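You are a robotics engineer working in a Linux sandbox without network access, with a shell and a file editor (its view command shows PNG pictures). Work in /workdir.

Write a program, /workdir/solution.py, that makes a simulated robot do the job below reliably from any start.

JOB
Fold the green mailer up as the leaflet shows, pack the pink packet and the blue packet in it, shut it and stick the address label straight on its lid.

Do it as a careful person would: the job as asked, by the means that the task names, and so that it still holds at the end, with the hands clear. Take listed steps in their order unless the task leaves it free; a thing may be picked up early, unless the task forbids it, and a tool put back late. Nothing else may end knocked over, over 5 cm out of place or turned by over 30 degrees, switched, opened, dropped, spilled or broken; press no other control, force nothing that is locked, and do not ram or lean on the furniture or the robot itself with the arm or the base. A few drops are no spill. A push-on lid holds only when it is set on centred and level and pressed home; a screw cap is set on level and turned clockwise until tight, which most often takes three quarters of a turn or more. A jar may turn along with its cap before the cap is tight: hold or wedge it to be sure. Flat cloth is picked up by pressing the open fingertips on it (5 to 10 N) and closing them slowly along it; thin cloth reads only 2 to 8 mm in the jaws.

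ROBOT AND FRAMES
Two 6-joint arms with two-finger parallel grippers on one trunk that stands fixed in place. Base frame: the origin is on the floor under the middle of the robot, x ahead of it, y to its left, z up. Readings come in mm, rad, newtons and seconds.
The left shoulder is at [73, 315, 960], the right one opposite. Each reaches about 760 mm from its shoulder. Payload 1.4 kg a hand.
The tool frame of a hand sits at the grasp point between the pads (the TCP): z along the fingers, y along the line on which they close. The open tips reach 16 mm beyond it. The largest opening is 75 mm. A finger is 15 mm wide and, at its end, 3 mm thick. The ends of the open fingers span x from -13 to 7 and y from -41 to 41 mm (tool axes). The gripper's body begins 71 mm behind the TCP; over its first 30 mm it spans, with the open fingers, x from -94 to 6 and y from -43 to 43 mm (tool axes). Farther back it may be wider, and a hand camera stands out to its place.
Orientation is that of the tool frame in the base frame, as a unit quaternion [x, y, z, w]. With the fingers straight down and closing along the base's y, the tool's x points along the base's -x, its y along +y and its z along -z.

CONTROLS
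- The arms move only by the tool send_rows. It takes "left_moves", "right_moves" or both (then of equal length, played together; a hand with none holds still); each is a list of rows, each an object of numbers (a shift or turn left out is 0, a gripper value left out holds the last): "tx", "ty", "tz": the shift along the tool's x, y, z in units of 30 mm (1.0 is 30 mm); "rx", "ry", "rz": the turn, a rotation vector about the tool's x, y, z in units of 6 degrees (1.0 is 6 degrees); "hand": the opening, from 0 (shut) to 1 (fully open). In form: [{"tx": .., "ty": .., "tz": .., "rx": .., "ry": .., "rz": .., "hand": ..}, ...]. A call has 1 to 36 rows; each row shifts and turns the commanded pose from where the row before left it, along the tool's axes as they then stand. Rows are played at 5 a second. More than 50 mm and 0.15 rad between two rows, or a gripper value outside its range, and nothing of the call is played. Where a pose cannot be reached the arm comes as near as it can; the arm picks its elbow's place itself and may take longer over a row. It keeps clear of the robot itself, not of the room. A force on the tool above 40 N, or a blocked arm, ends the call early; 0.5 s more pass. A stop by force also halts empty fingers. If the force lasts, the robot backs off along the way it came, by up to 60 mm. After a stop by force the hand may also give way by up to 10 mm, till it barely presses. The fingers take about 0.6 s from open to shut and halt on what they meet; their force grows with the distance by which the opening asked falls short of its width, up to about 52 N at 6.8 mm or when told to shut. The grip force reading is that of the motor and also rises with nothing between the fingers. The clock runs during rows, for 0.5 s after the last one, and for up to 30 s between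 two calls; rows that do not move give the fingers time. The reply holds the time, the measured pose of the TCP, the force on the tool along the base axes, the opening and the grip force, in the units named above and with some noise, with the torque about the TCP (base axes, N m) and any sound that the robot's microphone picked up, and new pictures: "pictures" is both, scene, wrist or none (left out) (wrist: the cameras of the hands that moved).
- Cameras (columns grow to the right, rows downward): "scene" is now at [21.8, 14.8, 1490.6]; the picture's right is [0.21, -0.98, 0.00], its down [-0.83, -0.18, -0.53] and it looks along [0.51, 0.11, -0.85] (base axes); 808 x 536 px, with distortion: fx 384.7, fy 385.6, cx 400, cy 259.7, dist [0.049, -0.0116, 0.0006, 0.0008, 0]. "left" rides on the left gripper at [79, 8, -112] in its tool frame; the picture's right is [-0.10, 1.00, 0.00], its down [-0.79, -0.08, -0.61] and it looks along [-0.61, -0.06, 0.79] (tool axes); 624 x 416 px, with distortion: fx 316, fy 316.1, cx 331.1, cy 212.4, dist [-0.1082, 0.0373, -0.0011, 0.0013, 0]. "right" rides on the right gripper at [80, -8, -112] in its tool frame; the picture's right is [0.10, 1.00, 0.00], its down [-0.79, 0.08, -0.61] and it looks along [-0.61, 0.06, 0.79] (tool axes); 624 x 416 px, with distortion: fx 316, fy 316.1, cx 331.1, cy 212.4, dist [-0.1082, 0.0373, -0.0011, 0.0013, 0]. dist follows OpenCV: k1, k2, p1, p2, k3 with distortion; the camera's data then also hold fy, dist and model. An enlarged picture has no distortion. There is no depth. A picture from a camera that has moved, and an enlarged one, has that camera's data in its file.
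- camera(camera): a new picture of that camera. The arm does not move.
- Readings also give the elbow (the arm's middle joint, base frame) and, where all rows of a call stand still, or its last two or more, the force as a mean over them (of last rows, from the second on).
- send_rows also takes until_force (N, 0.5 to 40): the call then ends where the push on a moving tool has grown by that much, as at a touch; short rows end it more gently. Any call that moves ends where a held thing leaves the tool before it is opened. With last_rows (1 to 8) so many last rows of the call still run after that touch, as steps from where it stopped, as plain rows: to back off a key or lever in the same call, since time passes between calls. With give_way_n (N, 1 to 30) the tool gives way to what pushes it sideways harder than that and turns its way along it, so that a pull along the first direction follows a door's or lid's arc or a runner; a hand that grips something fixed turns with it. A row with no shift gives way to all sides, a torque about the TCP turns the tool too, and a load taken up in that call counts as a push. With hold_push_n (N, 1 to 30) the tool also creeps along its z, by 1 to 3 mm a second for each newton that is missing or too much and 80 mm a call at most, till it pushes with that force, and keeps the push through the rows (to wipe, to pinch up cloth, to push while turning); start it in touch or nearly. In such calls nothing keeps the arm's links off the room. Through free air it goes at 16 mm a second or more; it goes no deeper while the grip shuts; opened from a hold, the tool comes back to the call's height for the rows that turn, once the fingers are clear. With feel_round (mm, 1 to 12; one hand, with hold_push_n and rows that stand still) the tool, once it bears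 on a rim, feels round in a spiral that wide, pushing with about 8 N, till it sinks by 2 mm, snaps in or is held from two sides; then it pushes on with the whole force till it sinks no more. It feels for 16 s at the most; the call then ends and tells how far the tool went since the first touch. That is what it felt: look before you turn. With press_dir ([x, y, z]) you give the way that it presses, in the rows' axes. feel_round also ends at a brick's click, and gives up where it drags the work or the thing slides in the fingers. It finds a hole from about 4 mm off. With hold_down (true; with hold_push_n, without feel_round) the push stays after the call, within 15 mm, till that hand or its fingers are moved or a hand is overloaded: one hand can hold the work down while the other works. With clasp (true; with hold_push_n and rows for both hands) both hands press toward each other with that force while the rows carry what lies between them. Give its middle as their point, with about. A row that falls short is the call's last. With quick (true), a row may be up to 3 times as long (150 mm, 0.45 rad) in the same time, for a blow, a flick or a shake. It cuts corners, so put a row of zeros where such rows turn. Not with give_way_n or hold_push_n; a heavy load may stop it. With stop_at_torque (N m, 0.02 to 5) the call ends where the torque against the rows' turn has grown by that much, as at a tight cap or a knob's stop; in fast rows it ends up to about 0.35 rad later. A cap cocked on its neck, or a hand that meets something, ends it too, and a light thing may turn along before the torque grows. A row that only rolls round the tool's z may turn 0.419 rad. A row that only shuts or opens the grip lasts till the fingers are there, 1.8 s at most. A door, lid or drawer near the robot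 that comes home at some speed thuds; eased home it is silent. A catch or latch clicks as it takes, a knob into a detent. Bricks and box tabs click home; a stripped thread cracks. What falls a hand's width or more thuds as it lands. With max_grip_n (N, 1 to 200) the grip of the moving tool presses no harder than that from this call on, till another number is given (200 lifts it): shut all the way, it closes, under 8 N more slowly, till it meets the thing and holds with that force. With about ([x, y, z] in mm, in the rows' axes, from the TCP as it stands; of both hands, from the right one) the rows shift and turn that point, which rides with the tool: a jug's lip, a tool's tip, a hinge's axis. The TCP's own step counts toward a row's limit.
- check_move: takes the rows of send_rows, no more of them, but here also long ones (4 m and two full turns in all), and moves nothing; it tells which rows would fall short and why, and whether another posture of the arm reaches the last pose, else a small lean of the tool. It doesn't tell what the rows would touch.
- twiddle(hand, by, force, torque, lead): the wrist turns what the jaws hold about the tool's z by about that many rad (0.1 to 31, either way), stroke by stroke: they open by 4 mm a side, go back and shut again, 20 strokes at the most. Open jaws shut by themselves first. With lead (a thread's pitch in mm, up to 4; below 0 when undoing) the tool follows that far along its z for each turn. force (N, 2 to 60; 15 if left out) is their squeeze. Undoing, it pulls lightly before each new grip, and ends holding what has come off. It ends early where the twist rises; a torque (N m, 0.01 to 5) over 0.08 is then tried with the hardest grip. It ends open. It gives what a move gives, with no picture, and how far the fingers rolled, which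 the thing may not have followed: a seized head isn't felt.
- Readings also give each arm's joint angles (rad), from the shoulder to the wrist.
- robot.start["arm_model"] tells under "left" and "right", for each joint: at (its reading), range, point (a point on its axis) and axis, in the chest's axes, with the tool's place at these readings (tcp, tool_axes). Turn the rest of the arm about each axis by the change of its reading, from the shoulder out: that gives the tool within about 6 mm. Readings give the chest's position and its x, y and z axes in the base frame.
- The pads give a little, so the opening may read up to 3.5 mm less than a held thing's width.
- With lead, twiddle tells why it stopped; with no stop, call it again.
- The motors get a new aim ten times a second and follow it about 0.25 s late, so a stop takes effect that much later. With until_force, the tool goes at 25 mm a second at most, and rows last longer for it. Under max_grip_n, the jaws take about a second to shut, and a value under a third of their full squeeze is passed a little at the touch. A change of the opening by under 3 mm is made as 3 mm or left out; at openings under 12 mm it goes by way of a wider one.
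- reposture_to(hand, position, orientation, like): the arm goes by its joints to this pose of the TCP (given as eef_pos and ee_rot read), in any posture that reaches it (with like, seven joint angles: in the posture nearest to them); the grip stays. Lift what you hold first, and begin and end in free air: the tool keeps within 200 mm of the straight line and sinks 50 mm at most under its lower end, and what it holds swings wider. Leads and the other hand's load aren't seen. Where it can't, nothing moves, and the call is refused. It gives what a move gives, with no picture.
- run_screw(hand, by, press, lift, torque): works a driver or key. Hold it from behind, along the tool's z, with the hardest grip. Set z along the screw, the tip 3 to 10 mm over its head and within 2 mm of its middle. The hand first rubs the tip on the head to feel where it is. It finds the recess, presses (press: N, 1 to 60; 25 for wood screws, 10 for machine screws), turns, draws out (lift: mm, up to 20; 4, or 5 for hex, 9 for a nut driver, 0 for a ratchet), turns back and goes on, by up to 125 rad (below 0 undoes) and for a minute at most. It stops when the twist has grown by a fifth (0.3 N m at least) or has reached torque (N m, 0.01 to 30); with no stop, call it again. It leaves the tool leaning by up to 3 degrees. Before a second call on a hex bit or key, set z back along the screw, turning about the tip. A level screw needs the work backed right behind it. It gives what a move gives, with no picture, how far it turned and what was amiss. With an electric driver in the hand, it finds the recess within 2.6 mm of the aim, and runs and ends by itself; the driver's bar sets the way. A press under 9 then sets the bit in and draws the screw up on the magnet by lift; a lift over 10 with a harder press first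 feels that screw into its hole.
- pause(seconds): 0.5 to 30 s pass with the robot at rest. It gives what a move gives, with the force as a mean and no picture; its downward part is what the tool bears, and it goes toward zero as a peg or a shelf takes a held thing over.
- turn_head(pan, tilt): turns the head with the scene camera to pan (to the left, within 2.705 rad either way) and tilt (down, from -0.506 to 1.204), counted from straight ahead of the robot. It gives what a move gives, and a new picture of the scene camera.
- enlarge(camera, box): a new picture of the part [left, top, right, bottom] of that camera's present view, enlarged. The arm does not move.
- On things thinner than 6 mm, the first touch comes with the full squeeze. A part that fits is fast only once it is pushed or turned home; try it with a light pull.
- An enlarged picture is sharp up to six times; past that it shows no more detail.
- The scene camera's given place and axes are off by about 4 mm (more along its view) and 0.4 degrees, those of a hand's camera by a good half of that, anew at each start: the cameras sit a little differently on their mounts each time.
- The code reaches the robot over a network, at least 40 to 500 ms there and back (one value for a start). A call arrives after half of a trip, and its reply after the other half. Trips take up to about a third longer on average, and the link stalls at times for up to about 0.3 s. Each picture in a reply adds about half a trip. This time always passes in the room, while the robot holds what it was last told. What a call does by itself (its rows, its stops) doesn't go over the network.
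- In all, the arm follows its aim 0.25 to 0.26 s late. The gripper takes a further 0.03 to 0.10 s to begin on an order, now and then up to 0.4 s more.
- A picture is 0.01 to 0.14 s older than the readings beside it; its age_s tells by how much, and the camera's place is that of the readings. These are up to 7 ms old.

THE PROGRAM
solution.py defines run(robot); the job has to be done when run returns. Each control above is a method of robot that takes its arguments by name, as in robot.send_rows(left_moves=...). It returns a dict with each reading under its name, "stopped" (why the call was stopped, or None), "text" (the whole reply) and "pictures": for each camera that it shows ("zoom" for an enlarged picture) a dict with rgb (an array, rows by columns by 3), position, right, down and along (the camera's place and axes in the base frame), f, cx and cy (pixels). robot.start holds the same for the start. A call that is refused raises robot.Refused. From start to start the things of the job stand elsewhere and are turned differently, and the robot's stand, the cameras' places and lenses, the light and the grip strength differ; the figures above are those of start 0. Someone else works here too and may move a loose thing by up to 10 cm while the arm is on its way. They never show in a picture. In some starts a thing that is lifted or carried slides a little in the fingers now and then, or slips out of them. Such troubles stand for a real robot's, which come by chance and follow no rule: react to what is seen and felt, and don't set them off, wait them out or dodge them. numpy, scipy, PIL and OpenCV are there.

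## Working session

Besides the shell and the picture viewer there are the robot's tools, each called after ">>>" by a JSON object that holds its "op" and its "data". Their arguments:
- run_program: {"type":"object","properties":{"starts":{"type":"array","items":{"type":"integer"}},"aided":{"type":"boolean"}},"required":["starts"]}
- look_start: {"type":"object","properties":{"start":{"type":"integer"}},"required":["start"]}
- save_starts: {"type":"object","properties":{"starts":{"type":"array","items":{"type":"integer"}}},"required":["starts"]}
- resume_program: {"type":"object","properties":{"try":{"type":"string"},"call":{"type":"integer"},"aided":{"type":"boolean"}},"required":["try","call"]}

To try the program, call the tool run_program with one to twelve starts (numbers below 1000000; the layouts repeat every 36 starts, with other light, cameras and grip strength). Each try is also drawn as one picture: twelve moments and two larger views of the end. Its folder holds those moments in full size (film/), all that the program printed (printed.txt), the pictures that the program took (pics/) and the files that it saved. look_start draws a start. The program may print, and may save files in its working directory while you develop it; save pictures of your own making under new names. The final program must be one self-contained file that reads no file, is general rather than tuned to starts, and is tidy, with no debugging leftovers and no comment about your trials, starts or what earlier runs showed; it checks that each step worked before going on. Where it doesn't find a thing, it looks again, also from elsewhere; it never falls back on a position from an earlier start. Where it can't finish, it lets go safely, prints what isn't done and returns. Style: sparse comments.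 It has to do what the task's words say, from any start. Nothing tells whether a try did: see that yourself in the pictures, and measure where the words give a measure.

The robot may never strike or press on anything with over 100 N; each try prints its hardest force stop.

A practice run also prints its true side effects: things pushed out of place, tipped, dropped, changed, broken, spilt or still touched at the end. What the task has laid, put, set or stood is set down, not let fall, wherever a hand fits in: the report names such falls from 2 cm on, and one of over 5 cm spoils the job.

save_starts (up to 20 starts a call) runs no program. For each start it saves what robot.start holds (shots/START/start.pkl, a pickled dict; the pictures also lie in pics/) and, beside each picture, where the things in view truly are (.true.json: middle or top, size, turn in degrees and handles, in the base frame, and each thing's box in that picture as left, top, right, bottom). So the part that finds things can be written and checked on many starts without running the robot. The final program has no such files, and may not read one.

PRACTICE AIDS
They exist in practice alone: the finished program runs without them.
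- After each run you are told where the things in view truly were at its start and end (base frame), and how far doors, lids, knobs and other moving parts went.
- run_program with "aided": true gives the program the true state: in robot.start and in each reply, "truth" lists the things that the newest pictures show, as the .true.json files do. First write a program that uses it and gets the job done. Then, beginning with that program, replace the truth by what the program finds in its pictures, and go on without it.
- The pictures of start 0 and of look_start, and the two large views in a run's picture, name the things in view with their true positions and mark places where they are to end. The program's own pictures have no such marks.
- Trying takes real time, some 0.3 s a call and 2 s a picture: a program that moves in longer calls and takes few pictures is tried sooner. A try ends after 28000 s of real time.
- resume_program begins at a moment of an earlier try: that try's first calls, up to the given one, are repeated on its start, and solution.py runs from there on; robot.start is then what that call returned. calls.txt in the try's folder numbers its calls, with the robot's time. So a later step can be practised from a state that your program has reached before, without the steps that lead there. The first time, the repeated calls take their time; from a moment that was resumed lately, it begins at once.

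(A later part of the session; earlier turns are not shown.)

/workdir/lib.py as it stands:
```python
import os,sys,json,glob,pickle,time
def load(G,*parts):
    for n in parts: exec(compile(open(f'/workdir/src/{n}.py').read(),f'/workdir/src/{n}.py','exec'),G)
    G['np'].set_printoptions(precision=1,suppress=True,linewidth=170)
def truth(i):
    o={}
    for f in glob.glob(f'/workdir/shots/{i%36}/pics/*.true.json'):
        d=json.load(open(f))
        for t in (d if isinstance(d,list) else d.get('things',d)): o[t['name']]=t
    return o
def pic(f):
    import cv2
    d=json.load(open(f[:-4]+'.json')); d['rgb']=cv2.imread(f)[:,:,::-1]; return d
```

```bash
cd /workdir && cat src/dev3.py build.py ck.py ed.py sum.sh show.sh
```

```text
import os, pickle, sys, io, zlib, time, glob, traceback
np.set_printoptions(precision=1, suppress=True, linewidth=190)
LOG=None; DRY=False; T0=time.time(); NSNAP=[0]; TRUTH={}
def log(*a):
    global LOG
    LOG = LOG or open('log.txt', 'w'); _print(*a, file=LOG, flush=True)
_print=print
NAMES={'front wall':'front','back wall':'back','lid':'lid','tuck flap':'tuck'}
for _w,_s in(('right',1),('left',-1)):
    for _a,_b in(('front ear',)*2,('back ear',)*2,('lid wing','wing'),('outer wall','outer'),('wall top','top'),('inner wall','inner')): NAMES[f'{_w} {_a}']=(_b,_s)
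def short(k): return k if isinstance(k,str) else 'LR'[k[1]>0]+''.join(w[0] for w in k[0].split())
def true_angles(): return {v:TRUTH['green mailer '+k]['now'] for k,v in NAMES.items() if 'green mailer '+k in TRUTH}
def where(n):
    t=TRUTH.get(n); return f"{[round(c) for c in t['centre']]} {t['yaw']:.0f}"+(f" tilt {t['tilt']}" if t.get('tilt') else '') if t else '-'
def mine(T): return f"{[round(c) for c in T[:3,3]]} {heading(T):.0f}"
def told(est=None):
    o=[]
    for k,v in sorted(true_angles().items(),key=lambda kv:short(kv[0])):
        off=est is not None and abs(est[k]-v)>3.5
        if off or abs(v)>1.5 and abs(v-90)>3: o.append('%s=%.0f'%(short(k),v)+('(%.0f)'%est[k] if off else ''))
    return ' '.join(o)
def save(tag,rgb,pts=()):
    im=np.nan_to_num(rgb)[:,:,::-1].astype(np.uint8).copy()
    for p in pts: cv2.circle(im,tuple(int(round(k)) for k in p),1,(0,0,255))
    cv2.imwrite(f's{NSNAP[0]:03d}_{tag}.jpg',im); NSNAP[0]+=1; return 's%03d'%(NSNAP[0]-1)
def snap(b,tag,cam='scene'):
    if cam=='scene':
        x,y=b.wide.project(apply(b.place,[0,20,50])); r=b.robot.enlarge(camera=cam,box=[int(x-150),int(y-110),int(x+150),int(y+90)]); cam='zoom'
    else: r=b.robot.camera(camera=cam)
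    log('*',save(tag,r['pictures'][cam]['rgb']),tag,where('green mailer'),told(),'open',[a.opening for a in b.arms]); return r
def trace(b,arm,t,miss,extra): log('    ',arm.name[0],'miss',miss,'F',t.axes@t.force,'extra',extra[:t.free],'read',-t.axes@arm.force)
def worst(make,settings,room):
    w={}
    for i,st in enumerate(make(*settings)):
        for k,v in margins(st,room).items():
            if v<float(os.environ.get("SHOW",6)) and v<w.get(k,(99,))[0]: w[k]=(round(v),i)
    return w
def planned(b,what,make,s):
    w=worst(make,s,b.room); log('  plan',what,np.array(s).round().astype(int).tolist(),w); b.drawn(what,make(*s))
    for a in b.arms:
        m,i=w.get(a.name+' joints',(9,0))
        if m<0: log('    joints',a.name,np.round(a.solve(make(*s)[i].hands[a].pose),2).tolist())
class Until(BaseException): pass
def noted(b,what,*a):
    if what=='route':
        if a[1]>12: log('  route',a[0].name,'%.0f'%a[1],[int(i) for i in a[2]])
    elif what in('find','hover'):
        n,v,T,sc=a; k=n.split()[0]; log(' ',what,save(what,v.rgb,v.project(apply(T,Shape(SOLIDS[k],pitch=8).points))),n,mine(T),'%.2f'%sc,'true',where('address label' if k=='label' else k+' packet'))
    elif what in('look','glance'):
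        v,F=a; log(' ',what,save(what,v.rgb,v.project(contour(v.eye,F.place,F.angles)[0])),F.agreed,F.missed,mine(F.place),'true',where('green mailer'),told(F.angles))
    elif what=='sighting':
        v,F=a; d=gap(F.place,b.place); log('     sight',save(what,v.rgb,v.project(contour(v.eye,F.place,F.angles)[0])),F.agreed,F.missed,'%.1f %.1f'%(d[0],np.degrees(d[1])))
    elif what=='adjusted': r=a[0][len(b.errors):].reshape(-1,6); log('  adjusted max %.1f'%np.abs(b.errors).max(),'rms',np.sqrt((r**2).mean(1)))
    elif what=='course': log('  course',[(round(c),[bearings(p).round().astype(int).tolist() for p in ps]) for c,ps in sorted(a[0],key=lambda f:f[0])][:1])
    elif what=='failed': log('FAILED',a[0]); b.snap('failed')
    elif what=='step':
        b.nstep=getattr(b,'nstep',-1)+1; checkpoint(b,a[0])
        if UNTIL and UNTIL in a[0]: raise Until
    else: log(' ',what,*[np.round(x) if not isinstance(x,str) else x for x in a])
Mover.snap=snap; Mover.trace=trace; Mover.planned=planned; Mover.noted=noted; Mover.drawn=lambda *a:None
_take=Body.take
def take(self,reply):
    odd=[l for l in reply['text'].split('\n') if not l.startswith(('t:','left_','right_','chest','head pan','taken','stops so far')) and not('joints allow' in l and '[0.0, 0.0]' not in l and '[0.0, -0.0]' not in l) and 'times;' not in l]
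    if odd and reply.get('t'): log('!!',reply.get('t'),' | '.join(odd)[:300])
    return _take(self,reply)
Body.take=take
class Counted:
    def __init__(self,robot,n=0): self._r,self._n=robot,n; self.start,self.Refused=robot.start,robot.Refused
    def __getattr__(self,name):
        f=getattr(self._r,name)
        def call(**k):
            if os.path.exists('/workdir/tmp/STOP') or time.time()-T0>LIMIT: raise Until
            self._n+=1; r=f(**k)
            if r.get('pictures') and r.get('truth'): TRUTH.clear(); TRUTH.update({t['name']:t for t in r['truth']})
            return r
        return call
class _P(pickle.Pickler):
    def persistent_id(self,o):
        if isinstance(o,Counted): return 'robot'
        if isinstance(o,type) and globals().get(o.__name__) is o and o.__module__ in(Body.__module__,Touch.__module__): return o.__name__
def checkpoint(b,name):
    f=io.BytesIO(); keep=b.reply,b.wide.rgb; b.reply={k:v for k,v in b.reply.items() if k!='pictures'}; b.seen=None; b.wide.rgb=np.zeros(b.wide.rgb.shape,bool)
    _P(f).dump(b); b.reply,b.wide.rgb=keep
    pickle.dump((b.robot._n,zlib.compress(f.getvalue())),open(f'ck_{b.nstep}.pkl','wb'))
    log('==',b.nstep,name,'| call',b.robot._n,'t',b.reply.get('t'),'real %.0f cpu %.0f'%(time.time()-T0,time.process_time()))
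def restore(robot,path):
    n,blob=pickle.load(open(path,'rb')); robot=Counted(robot,n)
    class U(pickle.Unpickler):
        def persistent_load(self,k): return robot if k=='robot' else globals()[k]
    b=U(io.BytesIO(zlib.decompress(blob))).load(); b.nstep-=1; b.tries=Counter(); b.furnish(); return b
def fix(b): pass
def run(robot):
    globals()['print']=lambda *a:None
    try:
        if RESUME:
            S=os.getcwd().split('start')[1]; r,k=RESUME.get(S) or RESUME['']; b=restore(robot,glob.glob(f'/workdir/runs/{r:03d}_start{S}/ck_{k}.pkl')[0]); fix(b)
        else: b=Worker(Counted(robot))
        b.work(); log('DONE t',b.reply.get('t'),'real %.0f cpu %.0f'%(time.time()-T0,time.process_time())); b.snap('done'); log(*[n+' '+where(n) for n in('address label','pink packet','blue packet')])
    except Until: log('UNTIL')
    except Failed as e: log('GAVE UP',e)
    except Exception: log('CRASH',traceback.format_exc()[-1500:])
    if not DRY: robot.turn_head(pan=2.5,tilt=0)
"""build.py [extra parts] [@RUN[.start]:checkpoint ...] [-until] [limit=SECONDS]"""
import sys,glob,pickle
MAIN='core blank shape plan sight mover survey pack arrange fold lid label main'.split()
A=sys.argv[1:]; parts=MAIN+['dev3']+[a for a in A if a[0] not in '@-' and '=' not in a]; until=[a[1:] for a in A if a[0]=='-']; R={}
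opt=dict(a.split('=') for a in A if '=' in a)
for a in A:
    if a[0]=='@':
        run,ck=a[1:].split(':'); run,_,start=run.partition('.'); d=glob.glob(f'/workdir/runs/{int(run):03d}_start{start or "*"}')[0]
        R[start]=(int(run),ck); print('resume',d,'call',pickle.load(open(f'{d}/ck_{ck}.pkl','rb'))[0])
s='\n\n'.join(open(f'/workdir/src/{n}.py').read() for n in parts)+f'\nRESUME={R!r}\nUNTIL={until[0] if until else None!r}\nLIMIT={opt.get("limit",6000)}\n'
open(opt.get('out','/workdir/solution.py'),'w').write(s)
"""exec-able: B(run,start,ck) gives the worker of a checkpoint"""
import sys,os; sys.path.insert(0,'/workdir')
os.environ['OMP_NUM_THREADS']=os.environ['OPENBLAS_NUM_THREADS']='1'
from lib import load,truth,pic
load(globals(),*'core blank shape plan sight mover survey pack arrange fold lid label main dev3'.split())
log=print; UNTIL=None; LIMIT=1e9
class _R: start=None; Refused=Exception
def B(run,start,ck): return restore(_R(),f'/workdir/runs/{run:03d}_start{start}/ck_{ck}.pkl')
def zoom_of(run,start,snap):
    """the program's picture that a snap was drawn on"""
    import glob
    d=f'/workdir/runs/{run:03d}_start{start}'; s=cv2.imread(glob.glob(f'{d}/s{snap:03d}_*')[0]); best=None
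    from PIL import Image
    for f in sorted(glob.glob(d+'/pics/*.png')):
        if Image.open(f).size==s.shape[1::-1]:
            e=np.abs(cv2.GaussianBlur(cv2.imread(f),(0,0),.7)[::3,::3].astype(int)-s[::3,::3]).mean()
            if best is None or e<best[0]: best=e,f
    return pic(best[1])
def overlay(v,place,angles,k=1):
    im=cv2.resize(np.nan_to_num(v.rgb)[:,:,::-1].astype(np.uint8),None,fx=k,fy=k); P,N,_=contour(v.eye,place,angles); o,px=v.edges(P,N,7)
    for p,ok in zip(v.project(P),np.abs(o)<4.3*px): cv2.circle(im,tuple(int(round((c+.5)*k-.5)) for c in p),1,(255,255,0) if ok else (0,0,255),-1)
    q=v.project(P)*k; a,b=np.maximum(q.min(0)-25,0).astype(int),(q.max(0)+25).astype(int); return im[a[1]:b[1],a[0]:b[0]]
def side_by_side(*ims):
    h=max(i.shape[0] for i in ims); cv2.imwrite('/workdir/tmp/a.png',np.hstack([np.pad(i,((0,h-i.shape[0]),(0,4),(0,0))) for i in ims]))
def sub(f,a,b,n=1):
    f='/workdir/src/'+f+'.py'; s=open(f).read(); assert a in s,(f,a); open(f,'w').write(s.replace(a,b) if n==0 else s.replace(a,b,n))
def cut(f,a,b,new=''):
    f='/workdir/src/'+f+'.py'; s=open(f).read(); i=s.index(a); j=s.index(b,i) if b else len(s); open(f,'w').write(s[:i]+new+s[j:])
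# sum.sh RUN: per start, the failures and how it ended
for d in $(ls -d /workdir/runs/$(printf %03d $1)_start* | sort -t t -k3 -n); do echo "$(basename $d | cut -d_ -f2): $(awk '/^==/{split($0,a,"|"); s=substr(a[1],4); t=a[2]} /^FAILED/{printf "[%s> %s] ", s, substr($0,8,60)} /^(DONE|UNTIL|GAVE|CRASH)/{printf "%s @%s%s", substr($0,1,40), s, t}' $d/log.txt)"; done
# show.sh RUN START FROM [TO] [all]: log of steps FROM..TO
awk -v a=$3 -v b=${4:-$3} '/^==/{n=$2} n>=a&&n<=b' /workdir/runs/$(printf %03d $1)_start$2/log.txt | grep -v '^!! [0-9.]* stops so far[^|]*$' | ( [ -n "$5" ] && cat || grep -v "^     [lr] miss" ) | sed 's/stops so far[^|]*| //; s/; the commanded pose is now.*//' | cut -c1-${W:-200}
```

```bash
cd /workdir && cat src/arrange.py; cat dry.py; sh sum.sh 80
```

```text
HOLDS = np.array([(u, v, CARD + 1) for u, v in symmetric([(112, -88), (155, 0), (112, 88), (102, 188)]) + [(0, -95), (0, 262)]])
MIDDLE = np.array([0.0, 55.0, 0.0])
FRONT = [(-88, -59, 0), (88, -59, 0)]
DETOUR = [(0, -70, 30), (0, -90, 90), (0, -30, 30)]
SPOT = [(0, -1, 70), (0, -150, 150), (0, -45, 45)]


def gripping(u, v, direction, camera=1):
    """Fingers flat on both faces of the unfolded blank, their tips at (u, v)."""
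    return aimed([u, v, CARD / 2], [cos(direction), sin(direction), 0], [camera * sin(direction), -camera * cos(direction), 0])


def lying(x, y, yaw):
    return posed(turn(UP, yaw), [x, y, TABLE], MIDDLE)


def bearings(place):
    return np.r_[apply(place, MIDDLE)[:2], heading(place)]


def between(one, two, share):
    change = bearings(two) - bearings(one)
    return lying(*bearings(one) + share * np.r_[change[:2], (change[2] + 180) % 360 - 180])


class Arranger(Carrier):
    """Brings the mailer to where there is room to work on it."""

    def spot(self, beyond, y, yaw):
        """A place that far beyond the nearest one at which the mailer faces the robot and lies well on the table."""
        place = frame(turn(UP, yaw - 90), [365, y, TABLE])
        return shifted(place, [beyond + max(0, 18 - self.on_table(apply(place, FRONT)).min()), 0, 0])

    def course(self, goal, leeway):
        """Places by which the flat blank gets past the fixed things to about the goal."""
        self.furnish(*PACKETS)
        room, points, found = self.room, thinned(self.card(np.eye(4)), 12), []
        self.furnish()
        start, end = bearings(self.place), bearings(goal)
        for swing in np.array([0, -360]) + (end[2] - start[2]) % 360:
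            legs = math.ceil(max(abs(swing) / 38, np.linalg.norm(end[:2] - start[:2]) / 130, 1))
            line = np.linspace(start, [*end[:2], start[2] + swing], legs + 1)

            def misfit(x):
                stops = line + np.r_[NONE, x].reshape(-1, 3)
                along = [lying(*p + share * (q - p)) for p, q in zip(stops, stops[1:]) for share in (0.3, 0.65, 1)]
                lack = [np.r_[24 - room.distances(apply(place, points))[len(TRUNK.solids):], 95 - self.on_table(apply(place, MIDDLE))] for place in along]
                lack.append(18 - self.on_table(apply(along[-1], FRONT)))
                return np.r_[np.maximum(np.concatenate(lack), 0), x * np.r_[[0.04, 0.04, 1] * (legs - 1), np.array([1.5, 0.7, 3]) / leeway]]

            if abs(swing) < 250:
                fit = least_squares(misfit, np.zeros(3 * legs), x_scale=30, max_nfev=25, ftol=0.01)
                found.append((fit.cost + 20 * legs, [lying(*stop) for stop in line[1:] + fit.x.reshape(-1, 3)]))
        self.noted("course", found)
        return min(found, key=lambda f: f[0])[1]

    def clear_way(self, places):
        """Set aside the packets that lie where the blank will pass or where the hands will work."""
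        swept = [self.card(between(p, q, share)) for p, q in zip([self.place, *places], places) for share in (0, 0.25, 0.5, 0.75, 1)]
        work = apply(places[-1], Chart((-225, -60), (226, 240), 15, 0).points.reshape(-1, 3))
        taken, corner = thinned(np.concatenate([*swept, work]), 10), inverse(self.table)
        for colour in sorted(PACKETS, key=lambda name: -self.loose[name][1, 3]):
            self.furnish(colour)
            room = self.room
            self.furnish()

            def free(pose):
                return (np.abs(apply(inverse(pose), taken)[:, :2]) - [41, 25]).max(1).min()

            def fitness(pose):
                edge = apply(pose, Shape(PACKET).points)
                near = min(room.distances(edge).min() - 10, self.on_table(edge).min(), pose[0, 3] - 285, 28)
                return min(free(pose), 60) + 3 * near - 0.05 * gap(pose, self.loose[colour])[0]

            if free(self.loose[colour]) < 12:
                grid = Chart((-570, -200), (-280, -60), 18, 9).points.reshape(-1, 3)
                aside = max((self.table @ frame(None, point) for point in grid), key=fitness)
                if free(aside) > free(self.loose[colour]) + 15:
                    self.carry(colour, lambda yaw: [aside @ frame(turn(UP, yaw), height * UP) for height in (26, -2)], [(0, -20, 20)], self.plan)

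    def drag(self, goal):
        """Slide the flat blank under two fingertips; the one that goes the farther presses the harder."""
        places = [between(self.place, goal, share) for share in np.linspace(0, 1, 11)]
        tracks = np.array([apply(place, HOLDS) for place in places]).transpose(1, 0, 2)
        speeds = np.gradient(tracks, axis=1) + 1e-3

        def hands(k, one, two, *leans):
            out = {}
            for arm, i, lean in zip(self.arms, (one, two), (leans[:3], leans[3:])):
                push = np.clip(16 * np.linalg.norm(speeds[i]) / np.linalg.norm(speeds[[one, two]], axis=(1, 2)).max(), 6, 13)
                out[arm] = fingertip(arm, tracks[i, k], *lean)._replace(force=push * (0.5 * unit(speeds[i, k]) - UP))
            return out

        def awkwardness(pair):
            reach = [np.linalg.norm((tracks[i] - arm.shoulder)[:, :2], axis=1) for i, arm in zip(pair, self.arms)]
            return np.abs(np.subtract(reach, 350)).max(1).sum() + 2 * max(0, 290 - tracks[pair, :, 0].min())

        usable = [i for i, track in enumerate(tracks) if self.on_table(track).min() > 15 and (HOLDS[i, 1] >= 0 or self.angles["front"] < 4)]
        pairs = sorted(((i, j) for i in usable for j in usable if np.linalg.norm(HOLDS[i] - HOLDS[j]) > 230), key=awkwardness)
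        settings = self.plan("slide the blank", lambda *s: [self.stage(hands(k, *s), place=places[k]) for k in (0, 5, 10)],
                             FINGERTIP * 2, ways=pairs[:3])
        steps = [hands(k, *settings) for k in range(len(places))]

        def still(touches, height, pressing=0):
            return {arm: backed(t, height * UP, force=t.force * UP * pressing) for arm, t in touches.items()}

        for arm, touch in still(steps[0], 30).items():
            self.travel(arm, touch)
        self.glance()
        self.glide(still(steps[0], 0), still(steps[0], 0, 0.5), still(steps[0], 0, 1), *steps,
                   still(steps[-1], 0, 1), still(steps[-1], 0, 0.5), still(steps[-1], 0), still(steps[-1], 50))
        self.place = between(self.place, goal, 0.85)
        self.rest()
        self.look()

    def arrange(self, goal, leeway=3):
        for _ in range(12):
            places = self.course(goal, leeway)
            self.clear_way(places)
            distance, angle = gap(self.place, places[-1])
            if distance < 12 and angle < 0.09:
                return
            try:
                self.drag(places[0])
            except NoRoom:
                self.drag(between(self.place, places[0], 0.45))
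        raise Failed("the blank does not slide into place")

    def lay_out(self):
        """Turn the blank to face the robot and touch it with each hand, which tells how far the fingertips stand from their camera."""
        self.furnish(*PACKETS)
        _, spot = self.best(lambda *s: [self.stage({}, place=self.spot(*s))], [(12, -1, 70), SPOT[1], (5, -45, 45)], [(0, -140, 0)])
        self.arrange(self.spot(*spot))
        for arm in self.arms:
            touch = fingertip(arm, apply(self.place, [-60 * arm.side, 0, CARD]))._replace(force=-6 * UP)
            self.press({arm: touch})
            self.glance()
            self.contacts.append((arm, arm.loaded))
            self.leave(arm, 40 * UP)
            self.rest(arm)
        self.adjust()

    def front_grip(self, place, angles, u, slant, side=1):
        pose = place @ panel_pose("front", {**self.angles, **angles}) @ gripping(side * u, -82, 90 + side * slant, side)
        return Touch(pose, at=apply(inverse(pose) @ place, [side * u, -59, 0]), on=("front", ("front ear", side)))

    def grasp(self, arm, touch, away, opening=40, check=None):
        self.approach(arm, backed(touch, NONE, opening=opening), away, check)
        self.hold(arm, 1, 0, max_grip_n=200)
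        if not 1.0 < arm.opening < 5.0:
            raise Failed(f"the {arm.name} hand did not get hold of the card")

    def slid(self, goal, side, u, slant, *detour):
        places = [lying(*bearings(between(self.place, goal, share)) + sin(180 * share) * np.array(detour or 0)) for share in np.linspace(0, 1, 5)]
        return [self.stage({self.hand(side): self.front_grip(place, {}, u, slant, side)}, place=place) for place in places]

    def slide(self, goal, side, *grip):
        arm, (first, *later) = self.hand(side), self.slid(goal, side, *grip)
        self.grasp(arm, first.hands[arm], 60 * UP, 30, self.glance)
        self.glide(*[stage.hands for stage in later])
        self.settle(arm)
        self.place = goal

    def bring(self, goal):
        """Move the mailer: flat under the fingertips, later by its front wall."""
        if self.angles["front"] < 60:
            return self.arrange(goal, 1)
        side, *grip = self.plan("move the box", partial(self.slid, goal), [(0, -40, 40), (0, -25, 40), *DETOUR], ways=[(1,), (-1,)])
        self.slide(goal, side, *grip)
        self.leave(self.hand(side), 65 * UP, 24)
        self.rest()
        self.look()

    def prepare(self, what, make, ranges, others=(), ways=((),)):
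        """Plan a step, after moving the mailer if there is more room for the step elsewhere."""
        def elsewhere(*settings):
            self.place = self.spot(*settings[-3:])
            stages, self.place = [self.stage({}), *make(*settings[:-3])], here
            return stages

        here, (least, settings) = self.place, self.best(make, ranges, others, ways)
        if least < 1:
            guesses = [(*guess, 0, y, 0) for y in (110, -110) for guess in ([liked for liked, _, _ in ranges], *others)]
            better, moved = self.best(elsewhere, ranges + SPOT, [(*settings[-len(ranges):], 0, here[1, 3], heading(here) + 90), *guesses], ways)
            self.noted("elsewhere", what, least, better, moved[-3:])
            if better > max(least + 3, -4):
                self.bring(self.spot(*moved[-3:]))
                least, settings = self.best(make, ranges, [moved[-3 - len(ranges):-3]], ways)
        return self.approved(what, make, least, settings)
"""dry.py LAYOUT [words]: runs the job on a kinematic stand-in; draws the planned stages whose title has one of the words."""
import sys,pickle,os,time
os.environ['OMP_NUM_THREADS']=os.environ['OPENBLAS_NUM_THREADS']='1'
sys.path.insert(0,'/workdir')
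from lib import load,truth
load(globals(),*'core blank shape plan sight mover survey pack arrange fold lid label main dev3'.split())
cv2.setNumThreads(1)
RESUME={}; UNTIL=os.environ.get('UNTIL'); LIMIT=1e9; DRY=True; log=print; SHOTS=[]; WORDS=sys.argv[2:]
def draw(b,st,tag):
    polys=[]
    for n,T in folded(st.angles).items():
        o=np.array(PANELS[n][3],float); polys.append((apply(st.place@T,np.c_[o,np.full(len(o),1.5)]),(70,170,70)))
    sol=[(apply(t.pose,V),(200,140,90) if a.side>0 else (90,140,220)) for a,t in st.hands.items() for V in hand_shape(t.opening).solids]+[(V,(170,170,170)) for V in b.room.solids[4:] if V[:,2].max()<900]
    for V,col in sol:
        h=ConvexHull(V)
        for s,e in zip(h.simplices,h.equations): polys.append((V[s],tuple(float(c*(.65+.35*e[:3]@[-.4,.3,.85])) for c in col)))
    ims=[]; u=unit(st.place[:3,0]*[1,1,0]); v=np.cross(UP,u)
    for right,up in((u,v),(u,UP),(v,UP)):
        near=np.cross(right,up); im=np.full((250,310,3),245,np.uint8); c=st.place[:3,3]+30*v+[0,0,110]
        for V,col in sorted(polys,key=lambda p:(p[0]@near).mean()):
            p=np.c_[155+(V-c)@right*.6,150-(V-c)@up*.6].round().astype(np.int32); cv2.fillPoly(im,[p],col)
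            if len(V)>3: cv2.polylines(im,[p],True,(0,70,0),1)
        ims.append(im)
    cv2.putText(ims[0],tag,(4,16),0,.5,(0,0,0)); SHOTS.append(np.vstack(ims))
def drawn(b,what,stages):
    if any(w in what for w in WORDS):
        for st in stages: draw(b,st,what)
ROWS=[0]
class Any(float):
    def __lt__(a,b): return b!=55
    def __gt__(a,b): return True
def play(self,paths,grips=None,leads=None,**o):
    st=self.parted(paths,grips or{},leads or{}); n=len(next(iter(st.values()))); ROWS[0]+=n*.2+.8
    for a in paths:
        if self.sightings:
            w={}
            for i,(q,g,lead) in enumerate(st[a]):
                o=self.hand(a.side); op=(a.grip if g is None else g)*WIDEST; m=margins(self.stage({a:Touch(a.true_pose(q),op),o:Touch(o.true_pose(st[o][i][0]) if o in st else o.goal,o.grip*WIDEST)}),self.room)
                C,J=a.links(q+lead+LAG*a.way); m['cmd']=min(TRUNK.distances(apply(C,hand_shape(4*round(op/4)).points)).min()-14,TRUNK.distances(J[2:]).min()-58)
                P=apply(a.true_pose(q),hand_shape(4*round(op/4)).points); fixed=[k for k,V in enumerate(self.room.solids) if k>1 and V[:,2].max()>775]
                m['fixed']=min(self.room.distances(P)[fixed].min(),self.room.distances(limbs(a,q)[1])[fixed].min()-45)-4; m['table']=m[a.name+' table']; m['hands']+=3
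                for k in('cmd','fixed','table','hands'):
                    if m[k]<min(float(os.environ.get('NEAR',0)),w.get(k,[99])[0]): w[k]=(round(m[k]),i+1)
            if w: print('  NEAR',a.name,w,len(st[a]),' '.join(f'{f.name}:{f.lineno}' for f in traceback.extract_stack()[2:-1]))
        for r in self.rows(a,st[a]):
            d=30*np.linalg.norm([r['tx'],r['ty'],r['tz']]); t=np.radians(6)*np.linalg.norm([r['rx'],r['ry'],r['rz']])
            if d>49 or t>.147: print('ROW TOO LONG',d,t)
        a.q=a.aim+FLEX*a.lead/(1/STIFFNESS+FLEX); a.opening=Any(); a.read=a.links(a.q)[0]
    return True
class Fake:
    class Refused(Exception): pass
    def __init__(s,i): s.start=pickle.load(open(f'/workdir/shots/{i%36}/start.pkl','rb'))
    def __getattr__(s,n): return lambda **k:s.start
def calibrate(b):
    t=truth(LAYOUT); P=lambda n,z:frame(turn(UP,t[n]['yaw']),[*t[n]['centre'][:2],z])
    b.table=pickle.load(open('/workdir/tmp/tables.pkl','rb'))[LAYOUT]
    b.place=P('green mailer',740); b.loose={c:P(c+' packet',749) for c in PACKETS if c+' packet' in t}
    for c in PACKETS: b.loose.setdefault(c,b.table@frame(None,[-400-100*(c=='pink'),-120,9]))
    b.loose['label']=b.loose['feeder']=P('address label',815) if 'address label' in t else b.table@frame(turn(UP,-90),[-330,-900,75])
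    if not all(n in t for n in('address label','pink packet','blue packet')): print('GUESSED',[n for n in('address label','pink packet','blue packet') if n not in t])
    b.table=pickle.load(open('/workdir/tmp/tables.pkl','rb'))[LAYOUT]
    tall=lambda x,y:apply(b.table,np.r_[block((x,-25),y,(-50,0)),block((x+70,45),y,[270])])
    b.others=[tall(-215,(-535 if LAYOUT==10 else -455,-25)),tall(-220,(-1500,-1160)),apply(b.table,block((-420,-320),(-1200,-1070),(-50,35)))]
    b.furnish(); b.sightings=[1]
    for a in b.arms: b.play({a:[a.solve(b.resting(a).pose)]})
    print('table',mine(b.table),{n:mine(T) for n,T in b.loose.items() if n!='label'})
Body.clicks=property(lambda s:1,lambda s,v:None); Body.play=play; Body.settle=lambda *a,**k:None; Mover.drawn=drawn; Surveyor.calibrate=calibrate
Mover.trace=Mover.snap=Surveyor.glance=Surveyor.adjust=Surveyor.hand_view=lambda *a,**k:None
def look(b,*c): b.place=lying(*bearings(b.place))
Surveyor.look=look; Surveyor.find=lambda b,n:b.loose[n]
match=lambda v,c,pose,*a:(pose,1)
Labeller.label_at=lambda b,g:g if b.label_taken else None
_noted=noted
Mover.noted=lambda b,what,*a:None if what=='hover' else _noted(b,what,*a)
checkpoint=lambda b,n:print('==',n,mine(b.place),'%.0f s cpu %.0f'%(ROWS[0],time.process_time()))
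def fail(b,what,*a):
    if what=='failed' and not os.environ.get('GO') and not (RAKED and RAKED.pop()): raise Until(str(a[0])+' '+' '.join(f'{f.name}:{f.lineno}' for f in traceback.extract_tb(a[0].__traceback__)[1:]))
    if what!='hover': _noted(b,what,*a)
Mover.noted=fail
_rake=Carrier.rake
def rake(b,c):
    _rake(b,c); T=b.loose[c]; b.loose[c]=shifted(T,60*unit([400,max(260,240+b.place[1,3]),T[2,3]]-T[:3,3])); b.furnish(); RAKED.append(1)
Carrier.rake=rake; RAKED=[]
if __name__=='__main__':
    CK=sys.argv[1].split(':'); LAYOUT=int(CK[len(CK)>1])
    if len(CK)>1: checkpoint=lambda b,n,N=[0],c=checkpoint:(c(b,n),N.append(0),len(N)>2+int(os.environ.get('MORE',0)) and sys.exit())
    try: b=restore(Fake(LAYOUT),f'/workdir/runs/{int(CK[0]):03d}_start{CK[1]}/ck_{CK[2]}.pkl') if len(CK)>1 else Worker(Fake(LAYOUT)); b.work(); print('DONE %.0f s cpu %.0f'%(ROWS[0],time.process_time()))
    except Until as e: print('STOPPED',e)
    finally:
        if SHOTS: cv2.imwrite('/workdir/tmp/a.png',np.hstack(SHOTS[-5:]))
start0: [11 lock the right side > the tabs of a side wall did not click] [12 lock the right side > a hand was stopped] [13 lock the right side > the card does not follow the hand] [14 lock the right side > a hand was stopped] [15 lock the right side > the card does not follow the hand] GAVE UP five tries to lock the right sid @15 lock the right side  call 449 t 1019.4 real 1410 cpu 66
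start1: [3 raise the front wall > the mailer was moved] [12 lock the right side > the card does not follow the hand] [13 lock the right side > a hand was stopped] [14 lock the right side > the right arm was stopped on its way] [15 lock the right side > the right arm was stopped on its way] [16 lock the right side > the right arm was stopped on its way] GAVE UP five tries to lock the right sid @16 lock the right side  call 452 t 888.5 real 1283 cpu 75
start2: [10 lock the right side > the tabs of a side wall did not click] [11 lock the right side > the card does not follow the hand] [12 lock the right side > the right arm was stopped on its way] [13 lock the right side > a side wall does not close] [14 lock the right side > a hand was stopped] GAVE UP five tries to lock the right sid @14 lock the right side  call 495 t 872.2 real 1281 cpu 49
start3: [11 lock the right side > a hand was stopped] [12 lock the right side > a hand was stopped] [13 lock the right side > a side wall does not close] [14 lock the right side > the right arm was stopped on its way] [15 lock the right side > the tabs of a side wall did not click] GAVE UP five tries to lock the right sid @15 lock the right side  call 509 t 1111.3 real 1515 cpu 68
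start4: [1 lay the blank out > the pink packet was moved] [11 lock the right side > the tabs of a side wall did not click] [12 lock the right side > a hand was stopped] [13 lock the right side > the card does not follow the hand] [14 lock the right side > a hand was stopped] [15 lock the right side > the card does not follow the hand] GAVE UP five tries to lock the right sid @15 lock the right side  call 499 t 933.6 real 1317 cpu 58
start5: [1 lay the blank out > the blank does not slide into place] [8 fold the right back ear > there is no room to fold an ear] [9 fold the right back ear > there is no room to fold an ear] [13 lock the right side > the right arm was stopped on its way] [14 lock the right side > the right arm was stopped on its way] [15 lock the right side > the right arm was stopped on its way] [16 lock the right side > the right arm was stopped on its way] [17 lock the right side > the right arm was stopped on its way] GAVE UP five tries to lock the right sid @17 lock the right side  call 583 t 1322.8 real 1786 cpu 144
start6: [21 stick the label on > there is no room to stick the label on] [22 stick the label on > there is no room to stick the label on] [23 stick the label on > there is no room to stick the label on] [24 stick the label on > there is no room to stick the label on] [25 stick the label on > there is no room to stick the label on] GAVE UP five tries to stick the label on @25 stick the label on  call 710 t 1360.0 real 2123 cpu 119
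start7: [12 lock the left side > the left arm was stopped on its way] [13 lock the left side > the left arm was stopped on its way] [14 lock the left side > the tabs of a side wall did not click] [15 lock the left side > the card does not follow the hand] [16 lock the left side > the card does not follow the hand] GAVE UP five tries to lock the left side @16 lock the left side  call 545 t 1217.4 real 1664 cpu 71
start8: [8 fold the right back ear > the right arm was stopped on its way] [24 stick the label on > the label does not come off the feeder] [25 stick the label on > the label does not come off the feeder] [26 stick the label on > there is no room to move the box] GAVE UP the mailer is not to be seen @28 rub the label down  call 877 t 1587.2 real 2504 cpu 99
start9: [7 fold the right back ear > the right arm was stopped on its way] [8 fold the right back ear > the right arm was stopped on its way] [9 fold the right back ear > the right arm was stopped on its way] [10 fold the right back ear > the right arm was stopped on its way] [14 lock the right side > a hand was stopped] GAVE UP the mailer is not to be seen @14 lock the right side  call 415 t 891.7 real 1293 cpu 118
start10: [10 lock the right side > a hand was stopped] [11 lock the right side > a hand was stopped] [12 lock the right side > a hand was stopped] [13 lock the right side > the right arm was stopped on its way] [14 lock the right side > a hand was stopped] GAVE UP five tries to lock the right sid @14 lock the right side  call 440 t 1018.8 real 1390 cpu 69
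start11: [1 lay the blank out > a hand was stopped] [2 lay the blank out > a hand was stopped] [3 lay the blank out > a hand was stopped] [4 lay the blank out > a hand was stopped] [5 lay the blank out > a hand was stopped] GAVE UP five tries to lay the blank out  @5 lay the blank out  call 117 t 269.1 real 313 cpu 10
```

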